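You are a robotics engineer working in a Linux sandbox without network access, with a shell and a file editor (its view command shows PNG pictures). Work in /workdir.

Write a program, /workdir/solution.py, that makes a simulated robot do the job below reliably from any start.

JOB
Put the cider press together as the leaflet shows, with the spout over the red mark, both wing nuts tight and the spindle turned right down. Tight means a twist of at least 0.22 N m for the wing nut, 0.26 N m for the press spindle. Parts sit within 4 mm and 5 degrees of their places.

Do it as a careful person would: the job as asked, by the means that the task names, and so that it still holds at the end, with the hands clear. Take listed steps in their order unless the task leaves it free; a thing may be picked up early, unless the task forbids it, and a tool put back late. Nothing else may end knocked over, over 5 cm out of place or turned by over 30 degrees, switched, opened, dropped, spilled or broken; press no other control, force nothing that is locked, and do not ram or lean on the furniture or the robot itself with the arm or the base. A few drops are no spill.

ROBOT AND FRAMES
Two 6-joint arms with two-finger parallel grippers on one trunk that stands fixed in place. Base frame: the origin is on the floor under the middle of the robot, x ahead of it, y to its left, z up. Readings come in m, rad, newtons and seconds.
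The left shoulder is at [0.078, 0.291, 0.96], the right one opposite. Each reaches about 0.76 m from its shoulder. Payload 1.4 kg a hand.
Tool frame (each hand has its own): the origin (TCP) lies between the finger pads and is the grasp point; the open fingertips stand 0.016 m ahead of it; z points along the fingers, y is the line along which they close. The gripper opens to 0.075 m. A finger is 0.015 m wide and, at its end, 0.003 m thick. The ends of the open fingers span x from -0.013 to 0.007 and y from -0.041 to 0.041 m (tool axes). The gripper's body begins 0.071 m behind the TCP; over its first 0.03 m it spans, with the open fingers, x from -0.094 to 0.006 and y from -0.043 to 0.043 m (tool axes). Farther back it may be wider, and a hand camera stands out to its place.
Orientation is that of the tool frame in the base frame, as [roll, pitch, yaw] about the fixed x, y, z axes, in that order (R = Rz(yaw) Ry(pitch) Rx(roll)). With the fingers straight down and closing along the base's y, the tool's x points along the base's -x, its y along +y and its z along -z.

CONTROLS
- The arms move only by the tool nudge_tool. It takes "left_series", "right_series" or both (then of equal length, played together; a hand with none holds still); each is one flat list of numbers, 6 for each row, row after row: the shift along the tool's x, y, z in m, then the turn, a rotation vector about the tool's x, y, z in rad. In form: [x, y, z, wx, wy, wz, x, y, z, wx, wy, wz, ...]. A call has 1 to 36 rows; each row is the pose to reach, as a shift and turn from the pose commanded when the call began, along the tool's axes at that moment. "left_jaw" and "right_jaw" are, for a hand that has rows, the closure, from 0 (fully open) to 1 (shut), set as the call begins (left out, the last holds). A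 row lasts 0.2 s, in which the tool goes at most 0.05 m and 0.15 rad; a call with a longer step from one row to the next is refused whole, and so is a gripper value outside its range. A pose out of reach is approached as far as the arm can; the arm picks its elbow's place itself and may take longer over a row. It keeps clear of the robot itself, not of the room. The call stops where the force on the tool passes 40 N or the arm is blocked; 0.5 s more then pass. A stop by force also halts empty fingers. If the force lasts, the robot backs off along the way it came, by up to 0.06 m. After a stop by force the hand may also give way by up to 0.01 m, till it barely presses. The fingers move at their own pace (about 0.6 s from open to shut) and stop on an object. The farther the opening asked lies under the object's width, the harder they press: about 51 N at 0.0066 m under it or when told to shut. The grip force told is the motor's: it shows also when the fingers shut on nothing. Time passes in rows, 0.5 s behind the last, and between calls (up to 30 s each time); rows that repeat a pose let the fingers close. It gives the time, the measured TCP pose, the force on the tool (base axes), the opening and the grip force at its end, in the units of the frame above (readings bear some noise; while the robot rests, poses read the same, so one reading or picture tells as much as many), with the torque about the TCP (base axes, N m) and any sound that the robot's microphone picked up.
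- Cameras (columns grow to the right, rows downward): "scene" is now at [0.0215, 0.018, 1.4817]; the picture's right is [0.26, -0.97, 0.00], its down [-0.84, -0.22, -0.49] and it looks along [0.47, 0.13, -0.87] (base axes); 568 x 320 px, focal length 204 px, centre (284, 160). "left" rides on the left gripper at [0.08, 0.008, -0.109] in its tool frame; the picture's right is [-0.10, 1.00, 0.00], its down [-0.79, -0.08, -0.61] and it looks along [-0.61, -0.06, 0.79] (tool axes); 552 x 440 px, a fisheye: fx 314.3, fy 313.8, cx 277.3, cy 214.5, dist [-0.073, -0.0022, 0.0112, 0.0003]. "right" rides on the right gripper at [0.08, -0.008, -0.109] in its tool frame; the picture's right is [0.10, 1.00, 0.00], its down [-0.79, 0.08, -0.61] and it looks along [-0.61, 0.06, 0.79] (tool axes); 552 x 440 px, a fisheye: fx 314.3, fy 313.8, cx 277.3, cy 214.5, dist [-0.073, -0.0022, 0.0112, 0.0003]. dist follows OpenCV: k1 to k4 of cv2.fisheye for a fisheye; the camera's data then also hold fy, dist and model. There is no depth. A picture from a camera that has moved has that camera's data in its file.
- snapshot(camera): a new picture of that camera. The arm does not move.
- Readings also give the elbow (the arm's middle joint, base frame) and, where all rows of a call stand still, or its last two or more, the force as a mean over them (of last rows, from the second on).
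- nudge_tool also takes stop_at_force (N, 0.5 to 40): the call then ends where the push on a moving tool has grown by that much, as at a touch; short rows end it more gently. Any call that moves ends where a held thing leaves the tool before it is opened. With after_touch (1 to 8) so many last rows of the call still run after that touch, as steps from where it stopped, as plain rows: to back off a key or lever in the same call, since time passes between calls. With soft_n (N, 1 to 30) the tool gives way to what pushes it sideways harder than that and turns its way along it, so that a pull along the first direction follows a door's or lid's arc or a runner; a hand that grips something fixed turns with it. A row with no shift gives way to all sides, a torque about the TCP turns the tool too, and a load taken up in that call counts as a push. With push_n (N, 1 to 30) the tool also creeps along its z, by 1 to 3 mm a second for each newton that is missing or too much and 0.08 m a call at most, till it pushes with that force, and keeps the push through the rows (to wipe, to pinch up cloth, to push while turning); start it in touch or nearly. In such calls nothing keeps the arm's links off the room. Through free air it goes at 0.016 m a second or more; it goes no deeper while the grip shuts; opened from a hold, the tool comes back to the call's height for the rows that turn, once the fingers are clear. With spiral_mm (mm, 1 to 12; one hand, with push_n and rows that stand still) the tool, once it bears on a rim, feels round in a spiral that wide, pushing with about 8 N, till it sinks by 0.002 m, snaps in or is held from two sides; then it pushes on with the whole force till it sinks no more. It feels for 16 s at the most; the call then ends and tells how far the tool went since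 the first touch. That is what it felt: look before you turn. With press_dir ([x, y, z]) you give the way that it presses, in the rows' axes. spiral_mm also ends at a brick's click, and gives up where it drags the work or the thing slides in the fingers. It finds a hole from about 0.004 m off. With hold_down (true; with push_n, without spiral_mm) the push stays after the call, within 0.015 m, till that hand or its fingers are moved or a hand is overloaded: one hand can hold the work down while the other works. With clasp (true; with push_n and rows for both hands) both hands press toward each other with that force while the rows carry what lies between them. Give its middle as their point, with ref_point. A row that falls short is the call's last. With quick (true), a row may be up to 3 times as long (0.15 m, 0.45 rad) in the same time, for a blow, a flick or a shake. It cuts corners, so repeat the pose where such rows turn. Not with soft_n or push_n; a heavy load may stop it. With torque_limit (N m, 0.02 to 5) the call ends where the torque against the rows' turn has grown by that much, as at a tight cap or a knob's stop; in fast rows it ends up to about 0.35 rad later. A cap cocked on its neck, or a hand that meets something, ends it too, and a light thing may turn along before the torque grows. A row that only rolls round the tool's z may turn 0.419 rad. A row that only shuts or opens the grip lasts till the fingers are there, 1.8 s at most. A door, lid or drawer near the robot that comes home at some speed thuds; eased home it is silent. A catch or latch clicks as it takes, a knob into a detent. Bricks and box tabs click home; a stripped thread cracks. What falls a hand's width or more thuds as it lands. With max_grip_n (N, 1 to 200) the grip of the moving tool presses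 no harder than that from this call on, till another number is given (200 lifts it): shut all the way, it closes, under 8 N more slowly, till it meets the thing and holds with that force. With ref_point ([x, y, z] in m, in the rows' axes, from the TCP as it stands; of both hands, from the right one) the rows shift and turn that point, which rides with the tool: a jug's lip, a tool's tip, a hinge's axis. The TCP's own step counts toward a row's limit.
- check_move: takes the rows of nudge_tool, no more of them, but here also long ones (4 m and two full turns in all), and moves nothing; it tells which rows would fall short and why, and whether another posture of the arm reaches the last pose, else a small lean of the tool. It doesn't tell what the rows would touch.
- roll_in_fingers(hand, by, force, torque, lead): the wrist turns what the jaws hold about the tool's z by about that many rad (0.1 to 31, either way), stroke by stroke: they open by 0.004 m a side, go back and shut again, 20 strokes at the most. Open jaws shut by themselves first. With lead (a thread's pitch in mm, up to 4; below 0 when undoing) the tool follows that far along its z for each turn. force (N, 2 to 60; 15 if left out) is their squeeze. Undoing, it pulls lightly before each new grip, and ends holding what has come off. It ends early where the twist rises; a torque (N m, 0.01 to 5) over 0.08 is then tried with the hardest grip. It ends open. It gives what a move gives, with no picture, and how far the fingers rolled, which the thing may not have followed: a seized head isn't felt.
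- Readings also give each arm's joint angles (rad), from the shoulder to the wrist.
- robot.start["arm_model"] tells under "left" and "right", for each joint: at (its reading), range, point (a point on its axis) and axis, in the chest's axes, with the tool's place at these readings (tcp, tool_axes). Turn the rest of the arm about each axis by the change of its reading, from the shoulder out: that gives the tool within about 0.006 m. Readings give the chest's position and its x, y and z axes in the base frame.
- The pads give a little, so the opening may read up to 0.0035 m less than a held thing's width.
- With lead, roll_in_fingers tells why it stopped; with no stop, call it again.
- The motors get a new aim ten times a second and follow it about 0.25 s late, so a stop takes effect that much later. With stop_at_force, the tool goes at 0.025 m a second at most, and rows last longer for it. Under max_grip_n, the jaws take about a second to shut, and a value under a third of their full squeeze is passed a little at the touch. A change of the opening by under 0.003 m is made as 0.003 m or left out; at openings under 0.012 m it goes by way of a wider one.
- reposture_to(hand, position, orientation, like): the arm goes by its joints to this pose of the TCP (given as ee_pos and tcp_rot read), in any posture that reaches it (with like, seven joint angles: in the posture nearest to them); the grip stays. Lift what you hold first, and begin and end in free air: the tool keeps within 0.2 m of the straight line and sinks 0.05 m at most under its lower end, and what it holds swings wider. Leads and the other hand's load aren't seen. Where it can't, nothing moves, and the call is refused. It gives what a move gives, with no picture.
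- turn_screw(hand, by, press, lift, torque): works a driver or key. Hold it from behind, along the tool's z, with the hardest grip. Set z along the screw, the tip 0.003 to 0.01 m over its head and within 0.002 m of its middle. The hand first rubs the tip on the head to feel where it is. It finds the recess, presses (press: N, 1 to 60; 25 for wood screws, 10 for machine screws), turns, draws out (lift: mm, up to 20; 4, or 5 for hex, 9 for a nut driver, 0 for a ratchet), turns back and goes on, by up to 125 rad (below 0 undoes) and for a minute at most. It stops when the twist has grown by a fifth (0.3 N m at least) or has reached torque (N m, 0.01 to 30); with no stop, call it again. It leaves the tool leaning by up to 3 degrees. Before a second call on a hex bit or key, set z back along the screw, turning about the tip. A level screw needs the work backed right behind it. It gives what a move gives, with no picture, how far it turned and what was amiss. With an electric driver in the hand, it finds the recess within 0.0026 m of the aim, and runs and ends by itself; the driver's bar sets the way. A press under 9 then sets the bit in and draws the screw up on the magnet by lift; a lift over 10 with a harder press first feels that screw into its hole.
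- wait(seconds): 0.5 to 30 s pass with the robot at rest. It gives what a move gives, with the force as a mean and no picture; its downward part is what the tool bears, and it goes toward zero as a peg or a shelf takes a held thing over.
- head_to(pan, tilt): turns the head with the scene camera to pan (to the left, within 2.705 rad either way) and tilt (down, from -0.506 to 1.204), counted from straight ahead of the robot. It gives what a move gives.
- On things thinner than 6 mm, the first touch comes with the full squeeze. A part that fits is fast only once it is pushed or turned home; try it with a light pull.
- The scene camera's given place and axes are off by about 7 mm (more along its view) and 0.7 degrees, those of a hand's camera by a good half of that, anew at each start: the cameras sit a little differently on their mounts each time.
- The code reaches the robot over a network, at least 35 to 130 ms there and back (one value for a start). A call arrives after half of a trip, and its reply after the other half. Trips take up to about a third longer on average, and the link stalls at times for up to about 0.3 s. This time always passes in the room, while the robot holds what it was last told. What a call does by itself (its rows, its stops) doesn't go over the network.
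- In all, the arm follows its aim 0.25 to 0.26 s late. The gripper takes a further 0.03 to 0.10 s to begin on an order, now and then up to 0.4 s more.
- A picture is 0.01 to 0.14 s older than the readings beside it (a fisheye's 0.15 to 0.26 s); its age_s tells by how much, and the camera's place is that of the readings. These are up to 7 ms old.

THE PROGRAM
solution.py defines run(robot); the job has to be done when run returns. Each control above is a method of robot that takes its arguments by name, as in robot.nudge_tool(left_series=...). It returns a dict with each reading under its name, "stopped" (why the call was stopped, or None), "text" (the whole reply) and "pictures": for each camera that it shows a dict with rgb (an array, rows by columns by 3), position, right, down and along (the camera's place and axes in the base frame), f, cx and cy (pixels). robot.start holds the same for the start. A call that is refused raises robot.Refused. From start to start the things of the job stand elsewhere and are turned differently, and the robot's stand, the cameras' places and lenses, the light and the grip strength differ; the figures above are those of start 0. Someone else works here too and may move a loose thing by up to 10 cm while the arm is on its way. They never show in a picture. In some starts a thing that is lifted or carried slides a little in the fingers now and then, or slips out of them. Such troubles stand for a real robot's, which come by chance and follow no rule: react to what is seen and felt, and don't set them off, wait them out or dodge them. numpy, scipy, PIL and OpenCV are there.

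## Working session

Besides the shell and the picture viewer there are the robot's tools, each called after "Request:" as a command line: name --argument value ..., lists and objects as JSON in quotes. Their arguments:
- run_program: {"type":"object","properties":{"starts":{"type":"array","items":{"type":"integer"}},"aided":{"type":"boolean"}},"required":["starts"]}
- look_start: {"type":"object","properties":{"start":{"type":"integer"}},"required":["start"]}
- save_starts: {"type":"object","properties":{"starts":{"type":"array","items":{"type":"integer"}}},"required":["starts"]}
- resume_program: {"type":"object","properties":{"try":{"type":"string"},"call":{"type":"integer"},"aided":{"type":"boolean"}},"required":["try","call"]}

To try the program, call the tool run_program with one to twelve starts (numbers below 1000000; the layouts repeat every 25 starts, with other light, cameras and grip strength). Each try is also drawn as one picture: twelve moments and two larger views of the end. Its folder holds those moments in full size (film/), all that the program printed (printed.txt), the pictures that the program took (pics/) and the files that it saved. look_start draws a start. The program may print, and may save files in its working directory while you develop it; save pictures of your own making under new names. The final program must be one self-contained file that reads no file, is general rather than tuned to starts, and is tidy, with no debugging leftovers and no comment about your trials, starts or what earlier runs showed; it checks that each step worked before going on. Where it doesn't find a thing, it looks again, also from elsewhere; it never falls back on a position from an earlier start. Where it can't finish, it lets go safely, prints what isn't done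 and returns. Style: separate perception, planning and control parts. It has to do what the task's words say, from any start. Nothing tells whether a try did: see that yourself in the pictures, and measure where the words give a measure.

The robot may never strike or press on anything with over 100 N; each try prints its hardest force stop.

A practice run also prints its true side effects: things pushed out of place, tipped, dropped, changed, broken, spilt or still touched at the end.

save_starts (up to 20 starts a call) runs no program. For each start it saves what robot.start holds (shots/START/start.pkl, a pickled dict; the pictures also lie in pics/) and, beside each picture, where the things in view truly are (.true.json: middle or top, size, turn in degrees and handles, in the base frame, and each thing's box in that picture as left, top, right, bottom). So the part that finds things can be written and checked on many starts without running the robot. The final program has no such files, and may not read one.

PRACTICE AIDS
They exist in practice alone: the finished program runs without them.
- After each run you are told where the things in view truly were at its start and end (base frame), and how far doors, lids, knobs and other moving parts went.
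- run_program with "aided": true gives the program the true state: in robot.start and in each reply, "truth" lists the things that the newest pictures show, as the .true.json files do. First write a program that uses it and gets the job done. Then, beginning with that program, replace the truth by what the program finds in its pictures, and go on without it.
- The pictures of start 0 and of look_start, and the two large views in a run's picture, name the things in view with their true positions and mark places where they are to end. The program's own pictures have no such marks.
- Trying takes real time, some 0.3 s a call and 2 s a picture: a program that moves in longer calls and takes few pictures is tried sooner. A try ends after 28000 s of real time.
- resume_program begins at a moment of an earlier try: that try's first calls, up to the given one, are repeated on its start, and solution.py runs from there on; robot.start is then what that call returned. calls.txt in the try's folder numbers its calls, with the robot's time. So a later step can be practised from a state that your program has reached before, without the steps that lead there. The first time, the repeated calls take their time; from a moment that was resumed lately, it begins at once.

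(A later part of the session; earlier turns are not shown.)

```bash
cd /workdir && sed -n 1,330p src/30_planning.py
```

```text
# ======================================================================== planning

Grasp = namedtuple("Grasp", "pose width opening cost")      # the pose is the tool's, in the part's axes
Move = namedtuple("Move", "side grasp goal final")
Haul = namedtuple("Haul", "side grasp way")                 # the way is a series of motions from where the part lies
HOVER = 0.015                                               # how far above its way in a carried part arrives
LIFT = 0.03                                                 # how far a part is raised before it is carried
HOP = 0.048                                                 # how far a hauled part is raised to pass over others
GOOD = 3.0                                                  # a move that costs less is taken at once
STEP = 10 * DEG                                             # strokes are planned in such steps
LEANS = np.r_[-65:-10:5, -10:10:2.5, 10:36:5] * DEG          # how the hand may lean at a screw
CLEAR = 0.02                                                # how far the fingers rise to get clear of a screw
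BACK = 0.04                                                 # how far the hand comes and goes along its fingers
CREEP = 2.2 * DEG                                           # the block is laid so far clockwise, as it creeps back
HIGH = 1.06                                                 # at this height the hand is above everything
VERGE = 0.06                                                # parts are best laid this far from the table's edge
YARD = (0.24, -0.3), (0.6, 0.5)                             # the corners of the area in which parts are laid aside
WALL = 0.675                                                # the room is known to be free up to this y


def select(grasps, index):
    return Grasp(*(np.asarray(field)[index] for field in grasps))


def hand_room(shape, tools, opening):
    """How far the hand is from a shape, for tool poses in the shape's axes."""
    centres = apply(tools, HAND_BALLS[:, :3] + np.multiply.outer(np.multiply.outer(opening, HAND_BALLS[:, 4]), EY))
    return (shape.distance(centres.reshape(-1, 3)).reshape(centres.shape[:-1]) - HAND_BALLS[:, 3]).min(-1)


def shuts_freely(shape, grasps):
    """Whether the pads' long edges, with some play, stay clear of the shape's wider parts."""
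    edge = np.linspace(PAD_CORNERS[:2], PAD_CORNERS[1:3], 8).reshape(-1, 3) - 0.0035 * EX
    points = apply(grasps.pose @ shift(y=np.outer((-1, 1), grasps.width / 2 + 0.002)), edge)
    return (shape.distance(points.reshape(-1, 3)) > 0).reshape(points.shape[:-1]).all((0, 2))


@functools.cache
def pinches_of(kind):
    """One grasp for each pinch and each way round of the fingers, with the TCP at the pinch."""
    found = []
    for (point, axis, width, cost), sign in itertools.product(PINCHES[kind], (1, -1)):
        y, z = sign * axis, EX if abs(axis[2]) > 0.5 else EZ
        found.append((pose(np.stack([np.cross(y, z), y, z], 1), point), width, width, cost))
    return Grasp(*map(np.array, zip(*found)))


def varied(pinches, swing, depth, gape, tilt=0.0, twist=0.0):
    """Grasps that come from that side, end that far behind the pinch, open that much wider, and are that much askew."""
    skew = np.hypot(tilt, twist)
    tools = pinches.pose @ turn(EY, swing) @ turn(EX, tilt) @ turn(EZ, twist) @ shift(0.0005, 0, -depth)
    return Grasp(tools, pinches.width, np.minimum(pinches.width + gape + 0.03 * skew, OPEN),
                 pinches.cost + 50 * depth + 40 * (0.016 - gape) + 2 * skew)


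@functools.cache
def grasps_of(kind, below=LOOSE):
    """The grasps at a kind's better pinches, from every side. For fitting it, the camera has to look down on it."""
    pinches, shape = pinches_of(kind), SHAPES[kind]
    index, swing, depth = map(np.array, zip(*itertools.product(
        np.flatnonzero(pinches.cost < below), np.arange(48) * np.pi / 24, (0.012, 0.0095, 0.007, 0.003))))
    grasps = varied(select(pinches, index), swing, depth, 0.016)
    for back, gape, room in ((0, 0.002, -0.0005), (0, 0.016, 0.0015), (0.01, 0.016, 0.0015), (0.02, 0.016, 0.0015)):
        grasps = select(grasps, hand_room(shape, grasps.pose @ shift(z=-back), grasps.width + gape) > room)
    eye_over_top = apply(grasps.pose, [EYE])[:, 0, 2] - 2 * shape.middle[2]
    grasps = grasps._replace(cost=grasps.cost + 30 * np.maximum(0.058 - eye_over_top, 0) * (kind != "spindle"))
    return select(grasps, (eye_over_top > 0.018) | (below > LOOSE))


def fingertips(lean, low, bearing):
    """The tool leaning about y, with the pads' lowest corner at that height and the part that bears on the z axis."""
    T = turn(EY, np.pi + lean)
    rim = apply(T, np.linspace(PAD_CORNERS[:-1], PAD_CORNERS[1:], 60).reshape(-1, 3))
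    chord = rim[rim[:, 2] < rim[:, 2].min() + bearing, 0]
    return shift(-(chord.min() + chord.max()) / 2, 0, low - rim[:, 2].min()) @ T


@functools.cache
def twists_of(kind):
    """All grasps by which a screw can be turned."""
    return Grasp(*map(np.array, zip(*[
        (turn(EZ, yaw + flip) @ fingertips(lean, low, bearing), width, width + 0.016,
         abs(wrap(yaw, np.pi / 2)) - 20 * width)
        for yaw, low, bearing, width in THREADS[kind].twists for flip in (0, np.pi) for lean in LEANS])))


def plumb(T):
    return upright(*T[:3, 3], yaw_of(T))


def level_move(A, B):
    """The level shift and the turn about the vertical that lead from one pose toward another."""
    return upright(*B[:2, 3], A[2, 3], yaw_of(B)) @ inv(plumb(A))


def screwed(kind, angle):
    """The motion of a screw that is turned clockwise by that angle, in its own axes."""
    return shift(z=-THREADS[kind].pitch * np.asarray(angle) / (2 * np.pi)) @ turn(EZ, -angle)


def seats(world, body, creep=CREEP):
    """The poses that a part may have in the press, and from how far above them its way is narrow."""
    frame = world["frame"].pose

    def on(base, count):
        return upright(*base[:2, 3], TABLE + SEATED[body.kind], yaw_of(frame) + np.arange(count) * 2 * np.pi / count)

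    twins = [other.pose for other in world.all(body.kind) if other.fitted and other is not body]
    if body.kind == "pan":
        return on(frame, 1), 0.008
    if body.kind == "basket":
        return on(frame, 20), 0.008
    if body.kind == "board":
        poses = on((frame + world["basket"].pose) / 2, 2) @ shift(y=0.0004)
        return (poses[gap(poses, twins[0])[1] > np.pi / 2] if twins else poses), BASKET_TOP - PULP
    if body.kind == "block":
        return on(frame, 2) @ turn(EZ, -creep), 0.0
    if body.kind == "pad":
        return on((frame + world["block"].pose) / 2, 24), BLOCK_TOP - RECESS
    if body.kind == "beam":
        return on(frame, 2), ROD_TOP - SHOULDER
    if body.kind == "spindle":
        return on(world["beam"].pose, 24), 0.004
    rods = [frame @ shift(x) for x in (-ROD_X, ROD_X)]
    return np.vstack([on(rod, 24) for rod in rods if all(norm((rod - twin)[:2, 3]) > 0.05 for twin in twins)]), 0.001


def nearest_seat(world, body, creep=0.0):
    """The seat that the body is nearest to; one that may have any yaw has the body's."""
    poses = seats(world, body, creep)[0]
    distance, angle = gap(poses, body.pose)
    seat = poses[(distance + 0.01 * angle).argmin()]
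    return upright(*seat[:3, 3], yaw_of(body.pose)) if len(poses) > 2 else seat


def held_as(body, grasp, count=1):
    """The grasp as the body now sits in the hand, as a list."""
    return Grasp(*(np.array([field] * count) for field in grasp._replace(pose=inv(body.pose))))


class Planner:
    """Finds grasps, resting places and free ways, from what the world model holds."""

    def __init__(self, world):
        self.world = world
        self.rng = np.random.default_rng(0)
        self.shunned = []       # tool poses at which a step went wrong

    @contextlib.contextmanager
    def at_turn_of(self, body):
        """Makes the world look as it will when all the parts before this one are in the press."""
        parts = self.world.parts()
        earlier = {other: other.pose for other in parts[:parts.index(body)] if not other.fitted}
        try:
            for other in earlier:
                other.pose, other.fitted = seats(self.world, other)[0][0], True
            yield
        finally:
            for other, T in earlier.items():
                other.pose, other.fitted = T, False

    # ---- room

    def room(self, X, without=(), side=None, sight=0.08, floor=TABLE):
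        """How far each point is from the table, the things, the robot and the other arm; exact up to sight."""
        flat = X.reshape(-1, 3)
        unseen = max([2 * body.shape.middle[2] for body in self.world.bodies if body.pose is None], default=0)
        least = np.minimum(flat[:, 2] - floor - unseen, WALL - flat[:, 1])
        sight = np.broadcast_to(sight, X.shape[:-1]).ravel()
        for body in self.world.known():
            if body not in without:
                T = self.world.place_of(body)
                near = norm(flat - apply(T, body.shape.middle)) < body.shape.radius + sight
                if near.any():
                    least[near] = np.minimum(least[near], body.shape.distance(apply(inv(T), flat[near])))
        for other in set(self.world.arms) - {side} if side else ():
            centres, sizes, _ = self.world.arms[other].balls(self.world.joints[other], OPEN)
            for centre, size in zip(centres[sizes > 0.025], sizes[sizes > 0.025]):
                least = np.minimum(least, norm(flat - centre) - size - 0.07)
        return least.reshape(X.shape[:-1])

    def clearance(self, side, q, opening, load=None):
        """How much room the arm has at these joint angles, with the body that it may hold."""
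        centres, radii, tool = self.world.arms[side].balls(q, opening)
        radii = radii + 0.03 * norm(centres - tool[..., None, :3, 3])
        least = (self.room(centres, [load], side, radii + 0.02) - radii).min(-1)
        if load:
            least = np.minimum(least, self.room(apply(tool @ load.pose, load.shape.bulk), [load], side, 0.02).min(-1))
        return least

    def hemmed(self, side, opening):
        """Whether the fingers would meet something if they went to that opening where they are."""
        openings = np.linspace(self.world.openings[side], opening, 8)
        room = self.clearance(side, np.tile(self.world.joints[side], (len(openings), 1)), openings)
        return room.min() < min(room[0] - 0.0005, 0.001)

    def way_out(self, side):
        """The shift by which the hand leaves a thing: back along the fingers, or straight up if that is freer."""
        tool = self.world.tool(side)
        ways = np.array([-BACK * tool[:3, 2], LIFT * EZ])
        ease = self.judge(side, pose(p=ways[:, None] * [[0.5], [1]]) @ tool, self.world.openings[side], [])[0]
        return ways[np.minimum(ease + [0.3, 0], 1).argmax()]

    def body_room(self, body, poses):
        """How far the body would be from the other things at each of the poses."""
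        points = apply(poses, body.shape.bulk)
        points[..., 2] = np.maximum(points[..., 2], TABLE + 0.012)
        return self.room(points, [body], sight=0.04, floor=0.0).min(-1)

    def judge(self, side, stations, opening, without):
        """For each series of tool poses: how many times the room that it needs the arm has, and what they cost."""
        opening, half = np.broadcast_to(opening, len(stations)), len(stations) // 2
        if stations.size > 80000:
            return np.hstack([self.judge(side, stations[part], opening[part], without) for part in np.s_[:half, half:]])
        arm, (ease, cost) = self.world.arms[side], np.full((2, len(stations)), [[-np.inf], [np.inf]])
        left = np.flatnonzero(stations[:, 0, 2, 2] < 0.1)
        for count in (1, None):
            left = left[arm.ideal_joints(stations[left, :count])[1].min(1) > -0.04] if len(left) else left
        if len(left):
            q, margin = arm.joints(stations[left], 1)
            reached = margin.min(1) > 0.01
            left, q, margin = left[reached], q[reached], margin.min(1)[reached]
        if len(left):
            centres, radii, tools = arm.balls(q, opening[left, None])
            needed = 0.0007 + 0.05 * np.maximum(norm(centres - tools[..., None, :3, 3]) - 0.02, 0)
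            free = ((self.room(centres, without, None, radii + 0.03) - radii) / needed).min((1, 2))
            sight_line = np.multiply.outer((0.2, 0.35, 0.5, 0.65), self.world.mounts[side][:3, 3])
            blind = self.room(apply(tools, sight_line), without, None, 0.01).min((1, 2)) < 0.006
            ease[left] = np.minimum(free, margin / 0.06)
            lean = np.pi - tilt_of(tools[:, 0])
            cost[left] = 1 / np.clip(free, 0.1, 5) + 0.03 / margin + 0.4 * lean ** 2 + 3 * blind
            for T in self.shunned:
                distance, angle = gap(tools[:, 0], T)
                cost[left] += (distance < 0.07) & (angle < 0.4)
        return ease, cost

    def rate(self, side, stations, opening, without, least_ease=1.0):
        """The cost of each series of tool poses; infinite where one is out of reach or touches something."""
        ease, cost = self.judge(side, stations, opening, without)
        return np.where(ease > least_ease, cost, np.inf)

    # ---- views

    def sight(self, field, cameras, X, hidden=False):
        """How well a hand's camera, with that field of view, sees each point from each of the poses."""
        local = apply(inv(cameras), X)
        steep = np.maximum(cameras[:, 2, 3:] - X[:, 2], 0) / norm(local)
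        quality = field.shows(field.project(local)) * np.minimum(0.33 / norm(local), 1) ** 2 * steep
        for row, camera in zip(quality, cameras) if hidden else ():
            for body in self.world.known():
                if body.sure:
                    back, open_to_view = inv(self.world.place_of(body)), np.flatnonzero(row)
                    row[open_to_view] *= ~body.shape.hides(apply(back, camera[:3, 3]), apply(back, X[open_to_view]))
        return quality

    def viewpoint(self, side, field, X, weights, taken, lowest):
        """The worth, side and tool pose of the best view of the points, away from the camera places taken."""
        arm = self.world.arms[side]
        q = self.rng.uniform([-1.1, -0.6, 0.5, -0.8, 0.9, -1.9], [1.0, 1.1, 2.5, 1.4, 2.2, 1.9], (4000, 6))
        tools = arm.true_chain(q)[-1]
        cameras = tools @ self.world.mounts[side]
        good = (tools[:, 2, 3] > lowest) & (tools[:, 2, 3] < 1.12) & (cameras[:, 2, 2] < -0.3) & (tools[:, 0, 3] > 0.2)
        for place in taken:
            good &= norm(cameras[:, :3, 3] - place) > 0.1
        good = np.flatnonzero(good)
        good = good[self.clearance(side, q[good], OPEN) > 0.018]
        good = good[np.argsort(-self.sight(field, cameras[good], X) @ weights)[:25]]
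        worth = self.sight(field, cameras[good], X, hidden=True) @ weights
        return (worth.max(), side, tools[good[worth.argmax()]]) if len(good) else (-1, side, None)

    # ---- grasps and moves

    def rate_grasps(self, side, body, grasps, poses, rise=LIFT, least_ease=1.0):
        """For each pose of the body and each grasp, the cost of taking it up there or of setting it down."""
        tools = (poses[:, None] @ grasps.pose).reshape(-1, 4, 4)
        stations = np.stack([tools, shift(z=rise) @ tools, tools @ shift(z=-BACK / 2), tools @ shift(z=-BACK)], 1)
        cost = self.rate(side, stations, np.tile(grasps.opening, len(poses)), [body], least_ease)
        return cost.reshape(len(poses), len(grasps.pose))

    def shortlist(self, grasps, cost, count):
        """Good grasps, spread over all that work, and their costs."""
        order = np.argsort(cost + self.rng.uniform(0, 0.7, len(cost)))[:count]
        order = order[np.isfinite(cost[order])]
        return select(grasps, order), cost[order]

    def best_move(self, body, picks, poses, rise):
        """The cheapest way to bring the body to each of the poses: its cost, and the move."""
        costs, moves = np.full(len(poses), np.inf), [None] * len(poses)
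        for side, (grasps, cost) in picks.items():
            total = cost + self.rate_grasps(side, body, grasps, poses, rise)
            for i in np.flatnonzero(total.min(1, initial=np.inf) < costs):
                costs[i], moves[i] = total[i].min(), Move(side, select(grasps, total[i].argmin()), poses[i], False)
        return costs, moves

    def inset(self, body, poses):
        """How far the body would lie within that part of the table which is surely there."""
        points = apply(poses, body.shape.bulk)[..., :2]
        return -np.max([(points @ edge[:2]).max(-1) + edge[2] for edge in self.world.table()], 0)

    def free_spots(self, body, count, area=YARD, lies=None):
        """Poses in which the body would lie clear of everything; first those far from things and from the verge."""
        if lies is None:
            lies = (lies_of if fallen(body.kind, self.world.place_of(body)) else usual_lies_of)(body.kind)
        lies = np.vstack([lies, lies[tipped(lies) & (body.kind != "board")] @ turn(EZ, np.pi)])
        x, y, yaw = self.rng.uniform([*area[0], -np.pi], [*area[1], np.pi], (3000, 3)).T
        poses = upright(x, y, TABLE, yaw) @ self.rng.choice(lies, len(x))
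        poses = poses[self.inset(body, poses) > 0]
        free = np.minimum(self.body_room(body, poses), 0.04)
        merit = free + 0.4 * np.minimum(self.inset(body, poses), VERGE) - self.rng.uniform(0, 0.015, len(free))
        order = np.argsort(-merit)
        return poses[order[free[order] > 0.012][:count]]

    def higher_lies(self, body, count):
        """Free poses in which a fallen body is more nearly upright, to fall the rest of the way; the best first."""
        angles = RIGHTS_ITSELF[body.kind] * np.array([0, 0.55, 0.8, 1, np.inf])
        lies = np.vstack([lies_of(body.kind, angle)[1:] for angle in angles])
        spots = self.free_spots(body, count, YARD, lies[tilt_of(lies) < tilt_of(body.pose) - 0.6])
        drops = self.rng.choice([0, 0.012], len(spots))
        return (shift(z=drops) @ spots)[np.argsort(tilt_of(spots) + 40 * drops)]

    def prospects(self, body, spots):
        """For each spot, the cost of taking the body on from there; if nothing will do, the handier spots cost less."""
        with self.at_turn_of(body):
            grasps, (goals, entry) = grasps_of(body.kind), seats(self.world, body)
            if body.fallen:
                grasps, goals = grasps_of(body.kind, WEAK), np.vstack([goals, self.higher_lies(body, 30)])
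                grasps = select(grasps, hand_room(TABLE_TOP, body.pose @ grasps.pose, grasps.opening) > 0)
            few = select(grasps, self.rng.permutation(len(grasps.cost))[:12000 // len(goals)])
```

```bash
cd /workdir && sed -n 330,584p src/30_planning.py
```

```text
            few = select(grasps, self.rng.permutation(len(grasps.cost))[:12000 // len(goals)])
            placing = {side: self.rate_grasps(side, body, few, goals, entry + HOVER).min(0) for side in self.world.arms}
            onward = {side: self.shortlist(few, cost + few.cost, 60) for side, cost in placing.items()}
            cost = self.best_move(body, onward, spots, LIFT)[0]
            if cost.min() > 2 * GOOD and not body.fallen:
                anyhow = dict.fromkeys(self.world.arms, self.shortlist(few, few.cost + GOOD, 150))
                cost = np.minimum(cost, self.best_move(body, anyhow, spots, LIFT)[0])
        reach = np.min([norm(apply(spots, body.shape.middle)[:, 0] - arm.base) for arm in self.world.arms.values()], 0)
        cost = np.minimum(cost, 20 * (1 + np.abs(reach - 0.5 * body.fallen)))
        return cost + 50 * np.maximum(VERGE - self.inset(body, spots), 0)

    def picks(self, body, grasps, rise=LIFT):
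        """For each hand, the cost of taking the body up by each of the grasps."""
        return {side: self.rate_grasps(side, body, grasps, body.pose[None], rise)[0] + grasps.cost
                for side in self.world.arms}

    def transfer(self, body):
        """The body's next move: straight to a seat, or to a spot from which it gets there; None if there is none."""
        grasps, (goals, entry) = grasps_of(body.kind), seats(self.world, body)
        here = self.picks(body, grasps, entry + HOVER if body.fitted else LIFT)
        picks = {side: self.shortlist(grasps, cost, 4000 // len(goals)) for side, cost in here.items()}
        costs, moves = self.best_move(body, picks, goals, entry + HOVER)
        best, move = costs.min(), moves[costs.argmin()]
        move = move and move._replace(final=True)
        if best < GOOD or not np.isfinite(list(here.values())).any():
            return move
        spots = self.free_spots(body, 200)
        picks = {side: self.shortlist(grasps, cost, 60) for side, cost in here.items()}
        first, moves = self.best_move(body, picks, spots, LIFT)
        usable = np.flatnonzero(np.isfinite(first))
        total = 0.3 * first[usable] + self.prospects(body, spots[usable]) + 0.5 if len(usable) else [np.inf]
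        return moves[usable[np.argmin(total)]] if np.min(total) < best else move

    def righting(self, body):
        """The move that leaves a fallen body most nearly upright; None if there is none."""
        grasps, spots = grasps_of(body.kind, WEAK), self.higher_lies(body, 400)
        picks = {side: self.shortlist(grasps, cost, 50) for side, cost in self.picks(body, grasps).items()}
        costs, moves = self.best_move(body, picks, spots, LIFT)
        return moves[np.argmin(costs + np.linspace(0, 8, len(spots)))] if len(spots) else None

    def handle(self, body):
        """The move that shifts a part in the press back into its seat; None if there is none."""
        grasps = grasps_of(body.kind, WEAK)
        picks, seat = self.picks(body, grasps, 0.003), nearest_seat(self.world, body, CREEP)
        least, side, index = min((cost.min(), side, cost.argmin()) for side, cost in picks.items())
        return Move(side, select(grasps, index), seat, True) if least < np.inf else None

    def best_place(self, body, grasp, poses, rise):
        """Which of the poses suits the body as it now sits in the hand; None if the hand gets it to none."""
        cost = self.rate_grasps(body.hand, body, held_as(body, grasp), poses, rise, 0.2)[:, 0]
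        cost += 0.3 * gap(poses, self.world.place_of(body))[1]
        if body.kind in THREADS:
            cost -= 0.3 * self.runs(body.hand, body, held_as(body, grasp, len(poses)), poses, np.pi / 2)[0]
        return cost.argmin() if np.isfinite(cost).any() else None

    def resting_place(self, body, grasp, wanted):
        """Where the held body can be let go: at a wanted spot, a roomy one, any free one, about here, or over one."""
        here = self.world.place_of(body)[:2, 3] + np.array([[-0.05], [0.05]])
        choices = (shift(z=height) @ self.free_spots(body, count, area)
                   for height in (0, 0.016, 0.035) for count, area in ((300, YARD), (3000, YARD), (3000, here)))
        for spots in itertools.chain([] if wanted is None else [wanted[None]], choices):
            index = self.best_place(body, grasp, shift(z=0.004) @ spots, LIFT)      # the fingertips may graze the table
            if index is not None:
                return spots[index]
        raise Trouble(f"no place to put the {body.kind} down")

    # ---- hauls: short ways in a loose grasp, for things that lie badly

    def loose_grasps(self, side, body, least_ease):
        """Grasps, askew ones too, into which the hand comes down from straight above; the best first."""
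        pinches, arm, count = pinches_of(body.kind), self.world.arms[side], 80000
        low, high = np.array([(-4, 0.003, 0.009, -0.4, -0.4), (4, 0.013, 0.016, 0.4, 0.4)])
        index, draws = self.rng.integers(len(pinches.cost), size=count), self.rng.uniform(low, high, (count, 5))
        draws[:, 3:] *= self.rng.random((count, 1))
        tools = body.pose @ varied(select(pinches, index), *draws.T).pose
        best = np.flatnonzero((tools[:, 2, 2] < -0.3) & (arm.ideal_joints(tools)[1] > 0))[:2500]
        for scatter in (0, 0.1, 0.04, 0.02):
            index, draws = index[best], draws[best]
            draws = np.clip(draws + scatter * self.rng.normal(0, [1.2, 0.02, 0.02, 0.8, 0.8], draws.shape), low, high)
            grasps = varied(select(pinches, index), *draws.T)
            if not len(index):
                return grasps
            descent = shift(z=np.linspace(0, LIFT, 5)) @ (body.pose @ grasps.pose)[:, None]
            ease, cost = self.judge(side, descent, grasps.opening, [])
            ease = np.minimum(ease, 2 + hand_room(body.shape, grasps.pose, grasps.opening - 0.006) / 0.0005)
            square = varied(select(pinches, index), *draws.T[:3])
            ease[~shuts_freely(body.shape, square)] = -np.inf
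            shove = np.maximum(-self.body_room(body, body.pose @ grasps.pose @ inv(square.pose)), 0)
            order = np.argsort(0.3 * np.minimum(cost + grasps.cost, 20) - np.minimum(ease, 2) + 80 * shove)
            best = order[:40].repeat(15)
        return select(grasps, order[ease[order] > least_ease][:60])

    def barred(self, body):
        """Whether the hands will hardly get at the body once its turn has come."""
        with self.at_turn_of(body):
            return not (np.isfinite(list(self.picks(body, grasps_of(body.kind)).values())).any()
                        or any(len(self.loose_grasps(side, body, 1.5).cost) for side in self.world.arms))

    def hauls(self, side, body, least_ease, count=1500):
        """Ways by which a hand can drag the body, or hop it, to a free spot; with the grasps and the costs."""
        grasps = self.loose_grasps(side, body, least_ease)
        if not len(grasps.cost):
            return []
        grasps = select(grasps, self.rng.integers(len(grasps.cost), size=count))
        shares = np.r_[0, 0:1:9j, 1]
        x, y, yaw = self.rng.uniform([-0.15, -0.15, -1.2], [0.05, 0.15, 1.2], (count, 3)).T[..., None] * shares
        rise = np.where((grasps.cost < WEAK) & (self.rng.random(count) < 0.6), HOP, 0.002)
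        ways = body.level_axes @ upright(x, y, np.outer(rise, np.r_[0, [1] * 9, 0]), yaw) @ inv(body.level_axes)
        tools = ways @ (body.pose @ grasps.pose)[:, None]
        cost = self.rate(side, np.hstack([tools, shift(z=LIFT) @ tools[:, -1:]]), grasps.opening, [body], least_ease)
        cost += 0.5 * grasps.cost + 5 * np.hypot(x, y)[:, -1] + 0.5 * np.abs(yaw[:, -1])
        good = np.flatnonzero(np.isfinite(cost) & (self.inset(body, ways[:, -1] @ body.pose) > 0))[:400]
        room = self.body_room(body, ways[good] @ body.pose) if len(good) else np.zeros((0, 1))
        good = good[(room.min(1) > np.minimum(room[:, 0] - 0.001, 0.004)) & (room[:, -1] > 0.008)][:80]
        return [(Haul(side, select(grasps, i), ways[i]), cost[i]) for i in good]

    def haul(self, body, eases):
        """The haul that leaves the body best placed, at the first of the eases at which there is one; or else None."""
        for least_ease in eases:
            found = [entry for side in self.world.arms for entry in self.hauls(side, body, least_ease)]
            if found:
                hauls, costs = zip(*found)
                later = np.arange(-2, 3)[:, None]       # turns that further hauls could add
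                axes = body.level_axes
                ends = np.array([haul.way[-1] for haul in hauls]) @ axes @ turn(EZ, later) @ inv(axes) @ body.pose
                onward = self.prospects(body, ends.reshape(-1, 4, 4)).reshape(len(later), -1) + 9 * np.sqrt(abs(later))
                return hauls[np.argmin(0.5 * np.array(costs) + onward.min(0))]
        return None

    # ---- screws

    def runs(self, side, body, grasps, poses, most, least_ease=1.0):
        """For each grasp of a screw at its pose, how far the hand turns it clockwise, and that stroke's cost."""
        steps, total = np.full(len(grasps.pose), -1), np.zeros(len(grasps.pose))
        left = np.arange(len(steps))
        for step in range(int(most / STEP) + 1):
            tools = (poses @ screwed(body.kind, step * STEP) @ grasps.pose)[left]
            stations = np.stack([tools, shift(z=CLEAR) @ tools], 1)
            cost = self.rate(side, stations, grasps.opening[left], [body], least_ease)
            left, cost = left[np.isfinite(cost)], cost[np.isfinite(cost)]
            steps[left], total[left] = step, total[left] + cost
        return steps * STEP, total / np.maximum(steps + 1, 1) + grasps.cost

    def stroke(self, body, most, busy):
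        """The best hand, grasp and angle for turning a screw on; the hand that is already busy there is preferred."""
        grasps, found = twists_of(body.kind), []
        for side in self.world.arms:
            runs, costs = self.runs(side, body, grasps, plumb(body.pose), most)
            merit = np.where(runs > 0, 2 * np.log(np.maximum(runs, STEP)) - costs + 2 * (side == busy), -np.inf)
            found.append((merit.max(), side, select(grasps, merit.argmax()), runs[merit.argmax()]))
        if max(found)[0] == -np.inf:
            raise Trouble(f"no hand can turn the {body.kind}")
        return max(found)[1:]


class Route:
    """The search for a way of one arm that is clear of everything. A vessel in the hand stays upright."""

    BERTHS = 0.016, 0.01, 0.006     # the room that a way keeps, once it is away from its ends

    def __init__(self, planner, side, goal, opening):
        self.planner, self.side, self.opening, self.rng = planner, side, opening, planner.rng
        self.arm, self.load = planner.world.arms[side], planner.world.load(side)
        self.level = self.load is not None and self.load.kind in VESSELS
        self.ends = np.array([planner.world.joints[side], goal])
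        self.end_room = planner.clearance(side, self.ends, opening, self.load)
        self.end_tools = self.arm.true_chain(self.ends)[-1]
        self.berth = self.BERTHS[0]

    def _lack(self, q, berth):
        """How much room is lacking for that berth at each of the joint angles."""
        tools = self.arm.true_chain(q)[-1]
        distance, angle = gap(tools[..., None, :, :], self.end_tools)
        needed = np.minimum((self.end_room - 0.002 + 7 * berth * (distance + 0.1 * angle)).min(-1), berth)
        spills = self.level and tilt_of(tools @ self.load.pose) > tilt_of(self.end_tools @ self.load.pose).max() + 0.2
        return needed - self.planner.clearance(self.side, q, self.opening, self.load) + spills

    def _way(self, a, b, berth):
        """The free beginning of the straight way from a to b, and whether that is all of it."""
        q = np.linspace(a, b, int(100 * np.abs(b - a) @ self.arm.LEVERS) + 3)
        good = self._lack(q[1:], berth) < 0
        return (q[1:], True) if good.all() else (q[1:max(1, good.argmin() - 1)], False)

    def _column(self, end):
        """Paths that lead straight up from one of the ends."""
        q, margin = self.arm.joints(shift(z=np.linspace(0, 0.25, 81)) @ self.end_tools[end], 2)
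        q[0] = self.ends[end]
        free = np.cumprod((margin[1:] > min(margin[0], 0.06) - 0.01) & (self._lack(q[1:], self.berth) < 0.001)).sum()
        return [q[:count + 1] for count in range(0, free + 1, 10)]

    def _waypoints(self, count):
        share = np.clip(self.rng.uniform(-0.6, 1.6, count), 0, 1)[:, None]
        q = self.ends[0] + share * (self.ends[1] - self.ends[0])
        scale = self.rng.uniform(0.1, 1, (count, 1))
        if self.level:
            poses = self.arm.true_chain(q)[-1] @ self.load.pose
            moved = poses[:, :3, 3] + scale * (self.rng.normal(0, 0.08, (count, 3)) + [0, 0, 0.1])
            yaw = yaw_of(poses) + scale[:, 0] ** 2 * self.rng.normal(0, 1.2, count)
            q, margin = self.arm.joints(upright(*moved.T, yaw) @ inv(self.load.pose), 1)
        else:
            q = q + scale * self.rng.normal([0, -0.2, -0.1, 0, 0, 0], [0.25, 0.25, 0.25, 0.3, 0.25, 0.3], (count, 6))
            q, margin = self.arm.ideal_joints(self.arm.chain(q)[-1])
        q = q[margin > 0.03]
        return q[self.planner.clearance(self.side, q, self.opening, self.load) > self.berth / 2]

    def _grow(self, tree, target):
        """Extends the nearest path of the tree toward the target."""
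        path = min(tree, key=lambda path: np.abs(path[-1] - target) @ self.arm.LEVERS)
        way, whole = self._way(path[-1], target, self.berth)
        if len(way):
            tree.append(np.vstack([path, way]))
        return np.vstack([path, way]), whole

    def _shorten(self, path):
        """Takes short cuts that have no less room than what they replace."""
        for _ in range(25):
            i, j = np.sort(np.clip(self.rng.integers(-len(path) // 4, len(path) * 5 // 4, 2), 0, len(path) - 1))
            way, whole = self._way(path[i], path[j], self.berth)
            if whole and len(way) < j - i:
                old, new = (self._lack(q, self.BERTHS[0]).max(initial=0) for q in (path[i:j + 1], way))
                path = np.vstack([path[:i + 1], way, path[j + 1:]]) if new <= old else path
        return path

    def _widen(self, path):
        """Bends the way away from what it passes closely."""
        for _ in range(30):
            lack = np.maximum(self._lack(path, self.BERTHS[0]), 0)
            if lack.max() < 0.002:
                break
            i = (lack * self.rng.uniform(0.5, 1, len(path))).argmax()
            bend = np.interp(np.arange(len(path)), (max(i - 20, 0), i, min(i + 20, len(path) - 1)), (0, 1, 0))
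            pushes = self.rng.normal(0, np.linspace(0, 0.006, 30), (6, 1, 30)).T / self.arm.LEVERS
            trials = path + bend[:, None] * pushes
            bent = trials[:, np.flatnonzero(bend)]
            margin = self.arm.ideal_joints(self.arm.chain(bent)[-1])[1].min(1)
            cost = (np.maximum(self._lack(bent, self.BERTHS[0]), 0) ** 3).sum(1) + (margin < min(margin[0], 0.03))
            path = trials[cost.argmin()]
        return path

    def find(self):
        """Closely spaced joint angles from here to the goal. Where no wide way is found, a narrower one will do."""
        trees = [], []
        for self.berth, count in zip(self.BERTHS, (120, 300, 1500)):
            way, whole = self._way(*self.ends, self.berth)
            if whole:
                return self._widen(np.vstack([self.ends[0], way]))[1:]
            for end, tree in enumerate(trees):
                tree.extend(self._column(end))
            for i, waypoint in enumerate(self._waypoints(count * (1 + 2 * self.level))):
                one, _ = self._grow(trees[i % 2], waypoint)
                other, whole = self._grow(trees[1 - i % 2], one[-1])
                if whole:
                    path = np.vstack([one, other[-2::-1]])
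                    return self._widen(self._shorten(path[::-1] if i % 2 else path))[1:]
        raise Trouble(f"no free way for the {self.side} arm")
```

```bash
cd /workdir && sed -n 395,647p src/20_perception.py; grep -n "PAINT" -A22 src/10_models.py | head -60
```

```text
        """The camera's pose, and how its twist depends on the filter's state."""
        slope = np.zeros((6, len(self.covariance)))
        if name == "scene":
            slope[:, self.blocks[name]] = np.eye(6)
            return picture.given @ self.head_fault, slope
        arm = self.arms[name]
        trials = arm.faults + 1e-6 * np.eye(len(arm.faults) + 1, len(arm.faults), -1)
        poses = arm.true_chain(self.joints[name], trials)[-1] @ self.mounts[name]
        slope[:, self.blocks[name]] = to_twist(inv(poses[0]) @ poses[1:]).T / 1e-6
        return poses[0], slope

    def expected(self, name, picture):
        """For each known body: its pose in the camera's axes, and how its twist depends on the filter's state."""
        C, camera_slope = self.camera(name, picture)
        result = {}
        for body in self.known():
            M = inv(self.mounts[name]) @ body.pose if body.hand == name else inv(C) @ self.place_of(body)
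            slope = -adjoint(inv(M)) @ camera_slope * (body.hand != name)
            slope[:, body.block] += np.eye(6)
            result[body] = M, slope
        return result

    def _correct(self, step):
        for side, arm in self.arms.items():
            arm.faults = arm.faults + step[self.blocks[side]]
        self.head_fault = self.head_fault @ from_twist(step[self.blocks["scene"]])
        for body in self.known():
            body.pose = body.pose @ from_twist(step[body.block])

    @staticmethod
    def _outline(picture, body, M, expected):
        others = [(other.shape, N) for other, (N, _) in expected.items() if other is not body]
        return Outline(picture, body.shape, M, others)

    def _best_fit(self, picture, body, expected):
        """The body's best pose in the picture within what the filter allows, with its outline and support."""
        M, slope = expected[body]
        covariance = slope @ self.covariance @ slope.T
        outline = self._outline(picture, body, M, expected)
        if len(outline) < 20:
            return M, outline, None
        spread = pixel_spread(picture, outline.X, M, covariance)
        twists = [np.zeros(6)]
        if spread > 1.2:
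            draws = int(np.clip(150 * spread ** 2, 500, 12000))
            twists += list(search_twists(picture, outline.X, outline.tangent, M, covariance, draws=draws))
        fits = [outline.refine(M @ from_twist(twist), covariance, (3, 2, 1.5)) for twist in twists]
        M = max(fits, key=outline.support)
        if spread > 3:
            outline = self._outline(picture, body, M, expected)
        M = outline.refine(M, covariance, (2, 1.5, 1.5))
        return M, outline, outline.support(M)

    def try_fit(self, name, picture, body):
        """The body's best pose in the picture, with its outline and support; nothing is learnt from it."""
        expected = self.expected(name, picture)
        M, outline, support = self._best_fit(picture, body, expected)
        return body.pose @ inv(expected[body][0]) @ M, outline, support or 0.0

    def calibrated(self, name, picture):
        """Whether it is known well enough where the camera looks."""
        slope = self.camera(name, picture)[1][3:]
        return np.trace(slope @ self.covariance @ slope.T) < 0.025 ** 2

    def snapshot(self):
        return (self.covariance.copy(), self.head_fault, [arm.faults for arm in self.arms.values()],
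                [(body.pose, body.support) for body in self.bodies])

    def return_to(self, snapshot):
        self.covariance, self.head_fault, faults, states = snapshot
        for arm, arm_faults in zip(self.arms.values(), faults):
            arm.faults = arm_faults
        for body, state in zip(self.bodies, states):
            body.pose, body.support = state

    def doubt(self, name, picture, body, spread=None):
        """Allows for a larger shift of the body, or for one of this spread, if the picture fits clearly better so."""
        expected, kept = self.expected(name, picture), self.covariance.copy()
        near = self._best_fit(picture, body, expected)[2]
        if spread is not None:
            self.loosen(body, spread)
        elif body.hand:
            self.slide(body, 0.004, 0.12)
        else:
            self.shake(body, 0.005, 0.002 / body.shape.radius + 0.02)
        wide = self._best_fit(picture, body, expected)[2]
        lead = dict(pad=0.15, spindle=0.15, nut=0.1).get(body.kind, 0.02) if body.hand else 0.07
        if near is None or wide is None or wide < max(near + lead, self.AGREES):
            self.covariance = kept

    def choose(self, name, picture, body, poses, spread, base=None):
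        """Starts the body anew from the pose that the picture bears out best; in doubt, from the first."""
        supports = []
        for T in poses:
            self.put(body, T, spread, base)
            supports.append(self.try_fit(name, picture, body)[2] + 0.04 * (not supports))
        self.put(body, poses[np.argmax(supports)], spread, base)

    def learn(self, name, picture, doubted=(), only=None):
        """Fits the known things to a picture one by one, best known and largest first, and learns from each fit."""
        for body in doubted:
            self.doubt(name, picture, body)
        expected = self.expected(name, picture)

        def rank(body):
            M = expected[body][0]
            own = np.sqrt(np.trace(self.covariance[body.block, body.block][:3, :3]))
            return (own + 0.003) * norm(apply(M, body.shape.middle)) / body.shape.radius + (body.kind == "leaflet")

        for body in only or sorted(expected, key=rank):
            body.support = None
            M, slope = expected[body]
            small = body.shape.radius < 0.03 * norm(apply(M, body.shape.middle))
            if small or body.hand not in (None, name) or (body.kind == "platform" and name != "scene"):
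                continue
            fit, outline, body.support = self._best_fit(picture, body, expected)
            if body.support is None or body.support < self.AGREES:
                continue
            H, g = outline.normal_equations(fit, 1.5)
            spread = self.covariance @ slope.T
            gain = spread @ np.linalg.inv(np.eye(6) + H @ slope @ spread)
            self._correct(gain @ (g + H @ to_twist(inv(M) @ fit)))
            self.covariance -= gain @ H @ spread.T
            self.covariance = (self.covariance + self.covariance.T) / 2
            expected = self.expected(name, picture)
        picture.pose = self.camera(name, picture)[0]

    def observe(self, name, picture, doubted=()):
        """Learns from a picture. If it fits badly, it is tried again with less taken for known."""
        before = self.snapshot()
        self.learn(name, picture, doubted)
        seen = {body: body.support for body in self.known() if body.support is not None}
        if name in self.arms and seen and (min(seen.values()) < self.AGREES or sum(seen.values()) < 0.55 * len(seen)):
            first = self.snapshot()
            self.return_to(before)
            self.covariance[self.blocks[name], self.blocks[name]] += np.diag((0.3 * Kinematics.FAULT_SPREAD) ** 2)
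            for body in seen:
                self.loosen(body, resting(0.002, 0.0015 / body.shape.radius, 0, 0) * (not body.hand))
            self.learn(name, picture, doubted)
            if sum((body.support or 0) - support - 0.03 for body, support in seen.items()) < 0.3:
                self.return_to(first)
                picture.pose = self.camera(name, picture)[0]
        self._watch(self["frame"])

    @staticmethod
    def _watch(body):
        """A body that three pictures running fail to show in its place has to be found anew."""
        if body.sure and body.support is not None:
            body.misses = (body.misses + 1) * (body.support < 0.3)
            body.sure = body.misses < 3


class Finder:
    """Finds the things whose places aren't known."""

    def __init__(self, world):
        self.world = world
        self.press = {}         # while the frame is being looked for: the last poses of it and of the parts in it

    def forget(self, body):
        if body.kind == "frame" and body.pose is not None:
            self.press = {other: other.pose for other in self.world.known() if other.fitted}
            for other in self.press:
                other.pose = None
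        body.pose, body.sure, body.misses, body.fitted = None, False, 0, body.kind == "frame"

    def guess(self, body, T):
        """Starts the body from a rough pose. A frame brings its parts along, and then keeps facing the same way."""
        riders = [other for other in self.press if other is not body] if body.kind == "frame" else []
        if riders and gap(self.press[body], T)[1] > np.pi / 2:
            T = T @ turn(EZ, np.pi)
        lateral, yaw = 0.002 + 0.015 * body.shape.radius, min(0.15, 0.008 / body.shape.radius)
        aloft, in_rest = propped(body.kind, T), body.kind == "spindle" and not tipped(T)
        self.world.lay(body, T, resting(lateral, yaw, 0.004 if aloft or in_rest else 0.0003, 0.08 if aloft else 0.002))
        for other in riders:
            self.world.put(other, T @ inv(self.press[body]) @ self.press[other], resting(0.002, 0.05), body)

    def view(self, picture, body, poses):
        """For each pose: whether the picture would show the body well, how much of it overlaps the known things there,
        and whether it would touch one that can bear it."""
        X, eye = apply(poses, body.shape.bulk).reshape(-1, 3), picture.pose[:3, 3]
        hidden, overlap, inside, touching = marks = np.zeros((4, len(X)), bool)
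        for other in self.world.known():
            if other is not body and not (other.fitted and body.fitted):
                local, e = (apply(inv(self.world.place_of(other)), v) for v in (X, eye))
                slack = 0.02 * ((body.kind, other.kind) == ("spindle", "rest"))     # the spindle may stand in the rest
                distance, in_line = other.shape.distance(local) + slack, other.shape.hides(e, 2 * local - e, 0.004)
                hidden |= in_line if other.kind == body.kind else other.shape.hides(e, local)
                overlap |= in_line & (other.kind != "rest")
                inside |= distance < -0.002
                touching |= (distance < 0.006) & (other.kind not in ("leaflet", "platform"))
        shown, hidden, overlap, inside, touching = (v.reshape(len(poses), len(body.shape.bulk)).mean(1)
                                                    for v in (picture.shows(picture.locate(X)), *marks))
        size = picture.focal[0] * body.shape.radius / norm(poses[:, :3, 3] - eye)
        return (shown > 0.8) & (hidden < 0.4) & (inside < 0.1) & (size > 13.5), overlap, touching > 0

    def try_pose(self, name, picture, body, T, rounds):
        """Fits the body from a rough pose, and in further rounds from that fit, as long as it is promising."""
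        self.guess(body, T)
        fit, outline, support = self.world.try_fit(name, picture, body)
        if rounds > 1 and support > CLEARLY[body.kind] - 0.12:
            return self.try_pose(name, picture, body, fit, rounds - 1)
        return T, outline, support

    def detect(self, name, picture, body, area):
        """Starts the body from the pose in which the picture shows it clearly, if there is one in the area."""
        poses, scores = map(np.concatenate, zip(*(sweep(picture, body.shape, lie, area) for lie in body.lies)))
        turns = dict(frame=2, pan=4).get(body.kind, 1)
        headings = turn(EZ, np.arange(turns) * 2 * np.pi / turns)
        poses = (poses[np.argsort(-scores)[:1500], None] @ headings).reshape(-1, 4, 4)
        poses = poses[picture.painted(body.kind, poses) > 0.45]
        good, overlap, touching = self.view(picture, body, poses)
        aloft, large = propped(body.kind, poses), body.shape.radius > 0.06
        doubt = 0.02 * aloft if large else np.where(aloft, 0.06, 0.25 * overlap)
        order = sorted(np.flatnonzero(good & (touching | ~aloft)), key=lambda i: overlap[i] > 0.5 and not aloft[i])
        best, most = None, 0
        for i in order[:8 + len(body.lies) // 2]:
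            T, outline, support = self.try_pose(name, picture, body, poses[i], 3 if large and aloft[i] else 1)
            merit = (support - doubt[i]) * (outline.telltale is not None or not body.shape.telltale)
            if merit > CLEARLY[body.kind] and (merit - 0.3) * np.sqrt(len(outline)) > most:
                best, most = T, (merit - 0.3) * np.sqrt(len(outline))
        self.forget(body)
        if best is not None:
            self.guess(body, best)
            self.world.learn(name, picture, only=[body])
        return best is not None

    def confirm(self, name, picture, body):
        """Finds the body afresh. If it is where it was seen before, it is sure; if it stays unseen, it is given up."""
        world, middle = self.world, apply(body.pose, body.shape.middle)
        before, kept, misses = body.pose, world.snapshot(), body.misses + picture.shows(picture.locate(middle))
        area = picture.covers(middle[:2] + np.array([[-0.03], [0.03]]))
        if area is not None and self.view(picture, body, before[None])[0][0]:
            self.forget(body)
            found = self.detect(name, picture, body, area)
            if found and body.shape.apart(inv(before) @ body.pose) > 0.01:
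                return
            world.return_to(kept)
            body.sure, misses = found, 0 if found else misses + 2
        body.misses = misses
        if misses > 4 and not body.sure:
            self.forget(body)

    def search(self, name, picture):
        """Learns from the known things in a picture, checks the unsure ones, and looks for the missing ones."""
        world = self.world
        world.observe(name, picture)
        area = picture.covers(WORKPLACE)
        for body in world.bodies if area is not None and world.calibrated(name, picture) else ():
            if body.pose is not None and not body.sure and name != "scene":
                self.confirm(name, picture, body)
            if body.pose is None and not body.sure:
                body.sure = self.detect(name, picture, body, area) and body.kind == "leaflet"
164:PAINT = dict(
165-    frame=[("red", [(x, -0.08, BASE_TOP) for x in (-0.008, 0, 0.008)]),
166-           ("wood", [(x, y, BASE_TOP) for x in (-0.1, 0.1) for y in (-0.06, -0.04, 0.04, 0.06)])],
167-    pan=[("grey", [(x, y, PAN_FLOOR) for x in (-0.03, 0.03) for y in (-0.03, 0.03)])],
168-    basket=[("wood", [(x, y, PULP) for x in (-0.02, 0.02) for y in (-0.02, 0.02)])],
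169-    board=[("wood", [(x, y, 0.01) for x in (-0.02, 0, 0.02) for y in (0.01, 0.03)])],
170-    block=[("wood", [(x, y, 0.011) for x in (-0.012, 0.012) for y in (-0.025, 0, 0.025)])],
171-    pad=[("grey", [(x, y, 0.011) for x in (-0.006, 0.006) for y in (-0.006, 0.006)])],
172-    beam=[("red", [(x, 0, 0.009) for x in (-0.08, -0.06, -0.04, 0.04, 0.06, 0.08)])],
173-    nut=[("grey", [(-0.015, 0, 0.014), (-0.007, 0, 0.006), (0, 0, 0.005), (0.007, 0, 0.006), (0.015, 0, 0.014)])],
174-    spindle=[("red", [(x, y, BAR_Z) for x in (-0.004, 0.004) for y in (-0.004, 0.004)])],
175-    rest=[("wood", [(x, y, 0.025) for x in (-0.03, 0.03) for y in (-0.015, 0.015)])],
176-    leaflet=[("grey", [(x, 0.154 * t, 0.265 * t) for x in np.linspace(-0.2, 0.2, 9) for t in (0.1, 0.5, 0.9)])])
177-
178-# The share of its edges that a picture shows of a part that is clearly there.
179-CLEARLY = dict(frame=0.52, pan=0.42, basket=0.48, board=0.57, block=0.62, pad=0.58, beam=0.6, nut=0.42, spindle=0.42,
180-               rest=0.62, leaflet=0.6)
181-
182-# How a part may come to lie on the table, other than upright: turned by so many degrees about its x or its y.
183-TIPPED = dict(basket=[(90, 0)], board=[(90, 0), (126, 0), (180, 0), (-137, 0)], block=[(90, 0), (0, 90)], pad=[(90, 0)],
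184-              beam=[(90, 0)], nut=[(90, 0), (122.5, 0), (180, 0)], spindle=[(84, 0), (180, 0)])
185-
186-# From up to so many degrees a part falls back into a lie from which it can be fitted.
```

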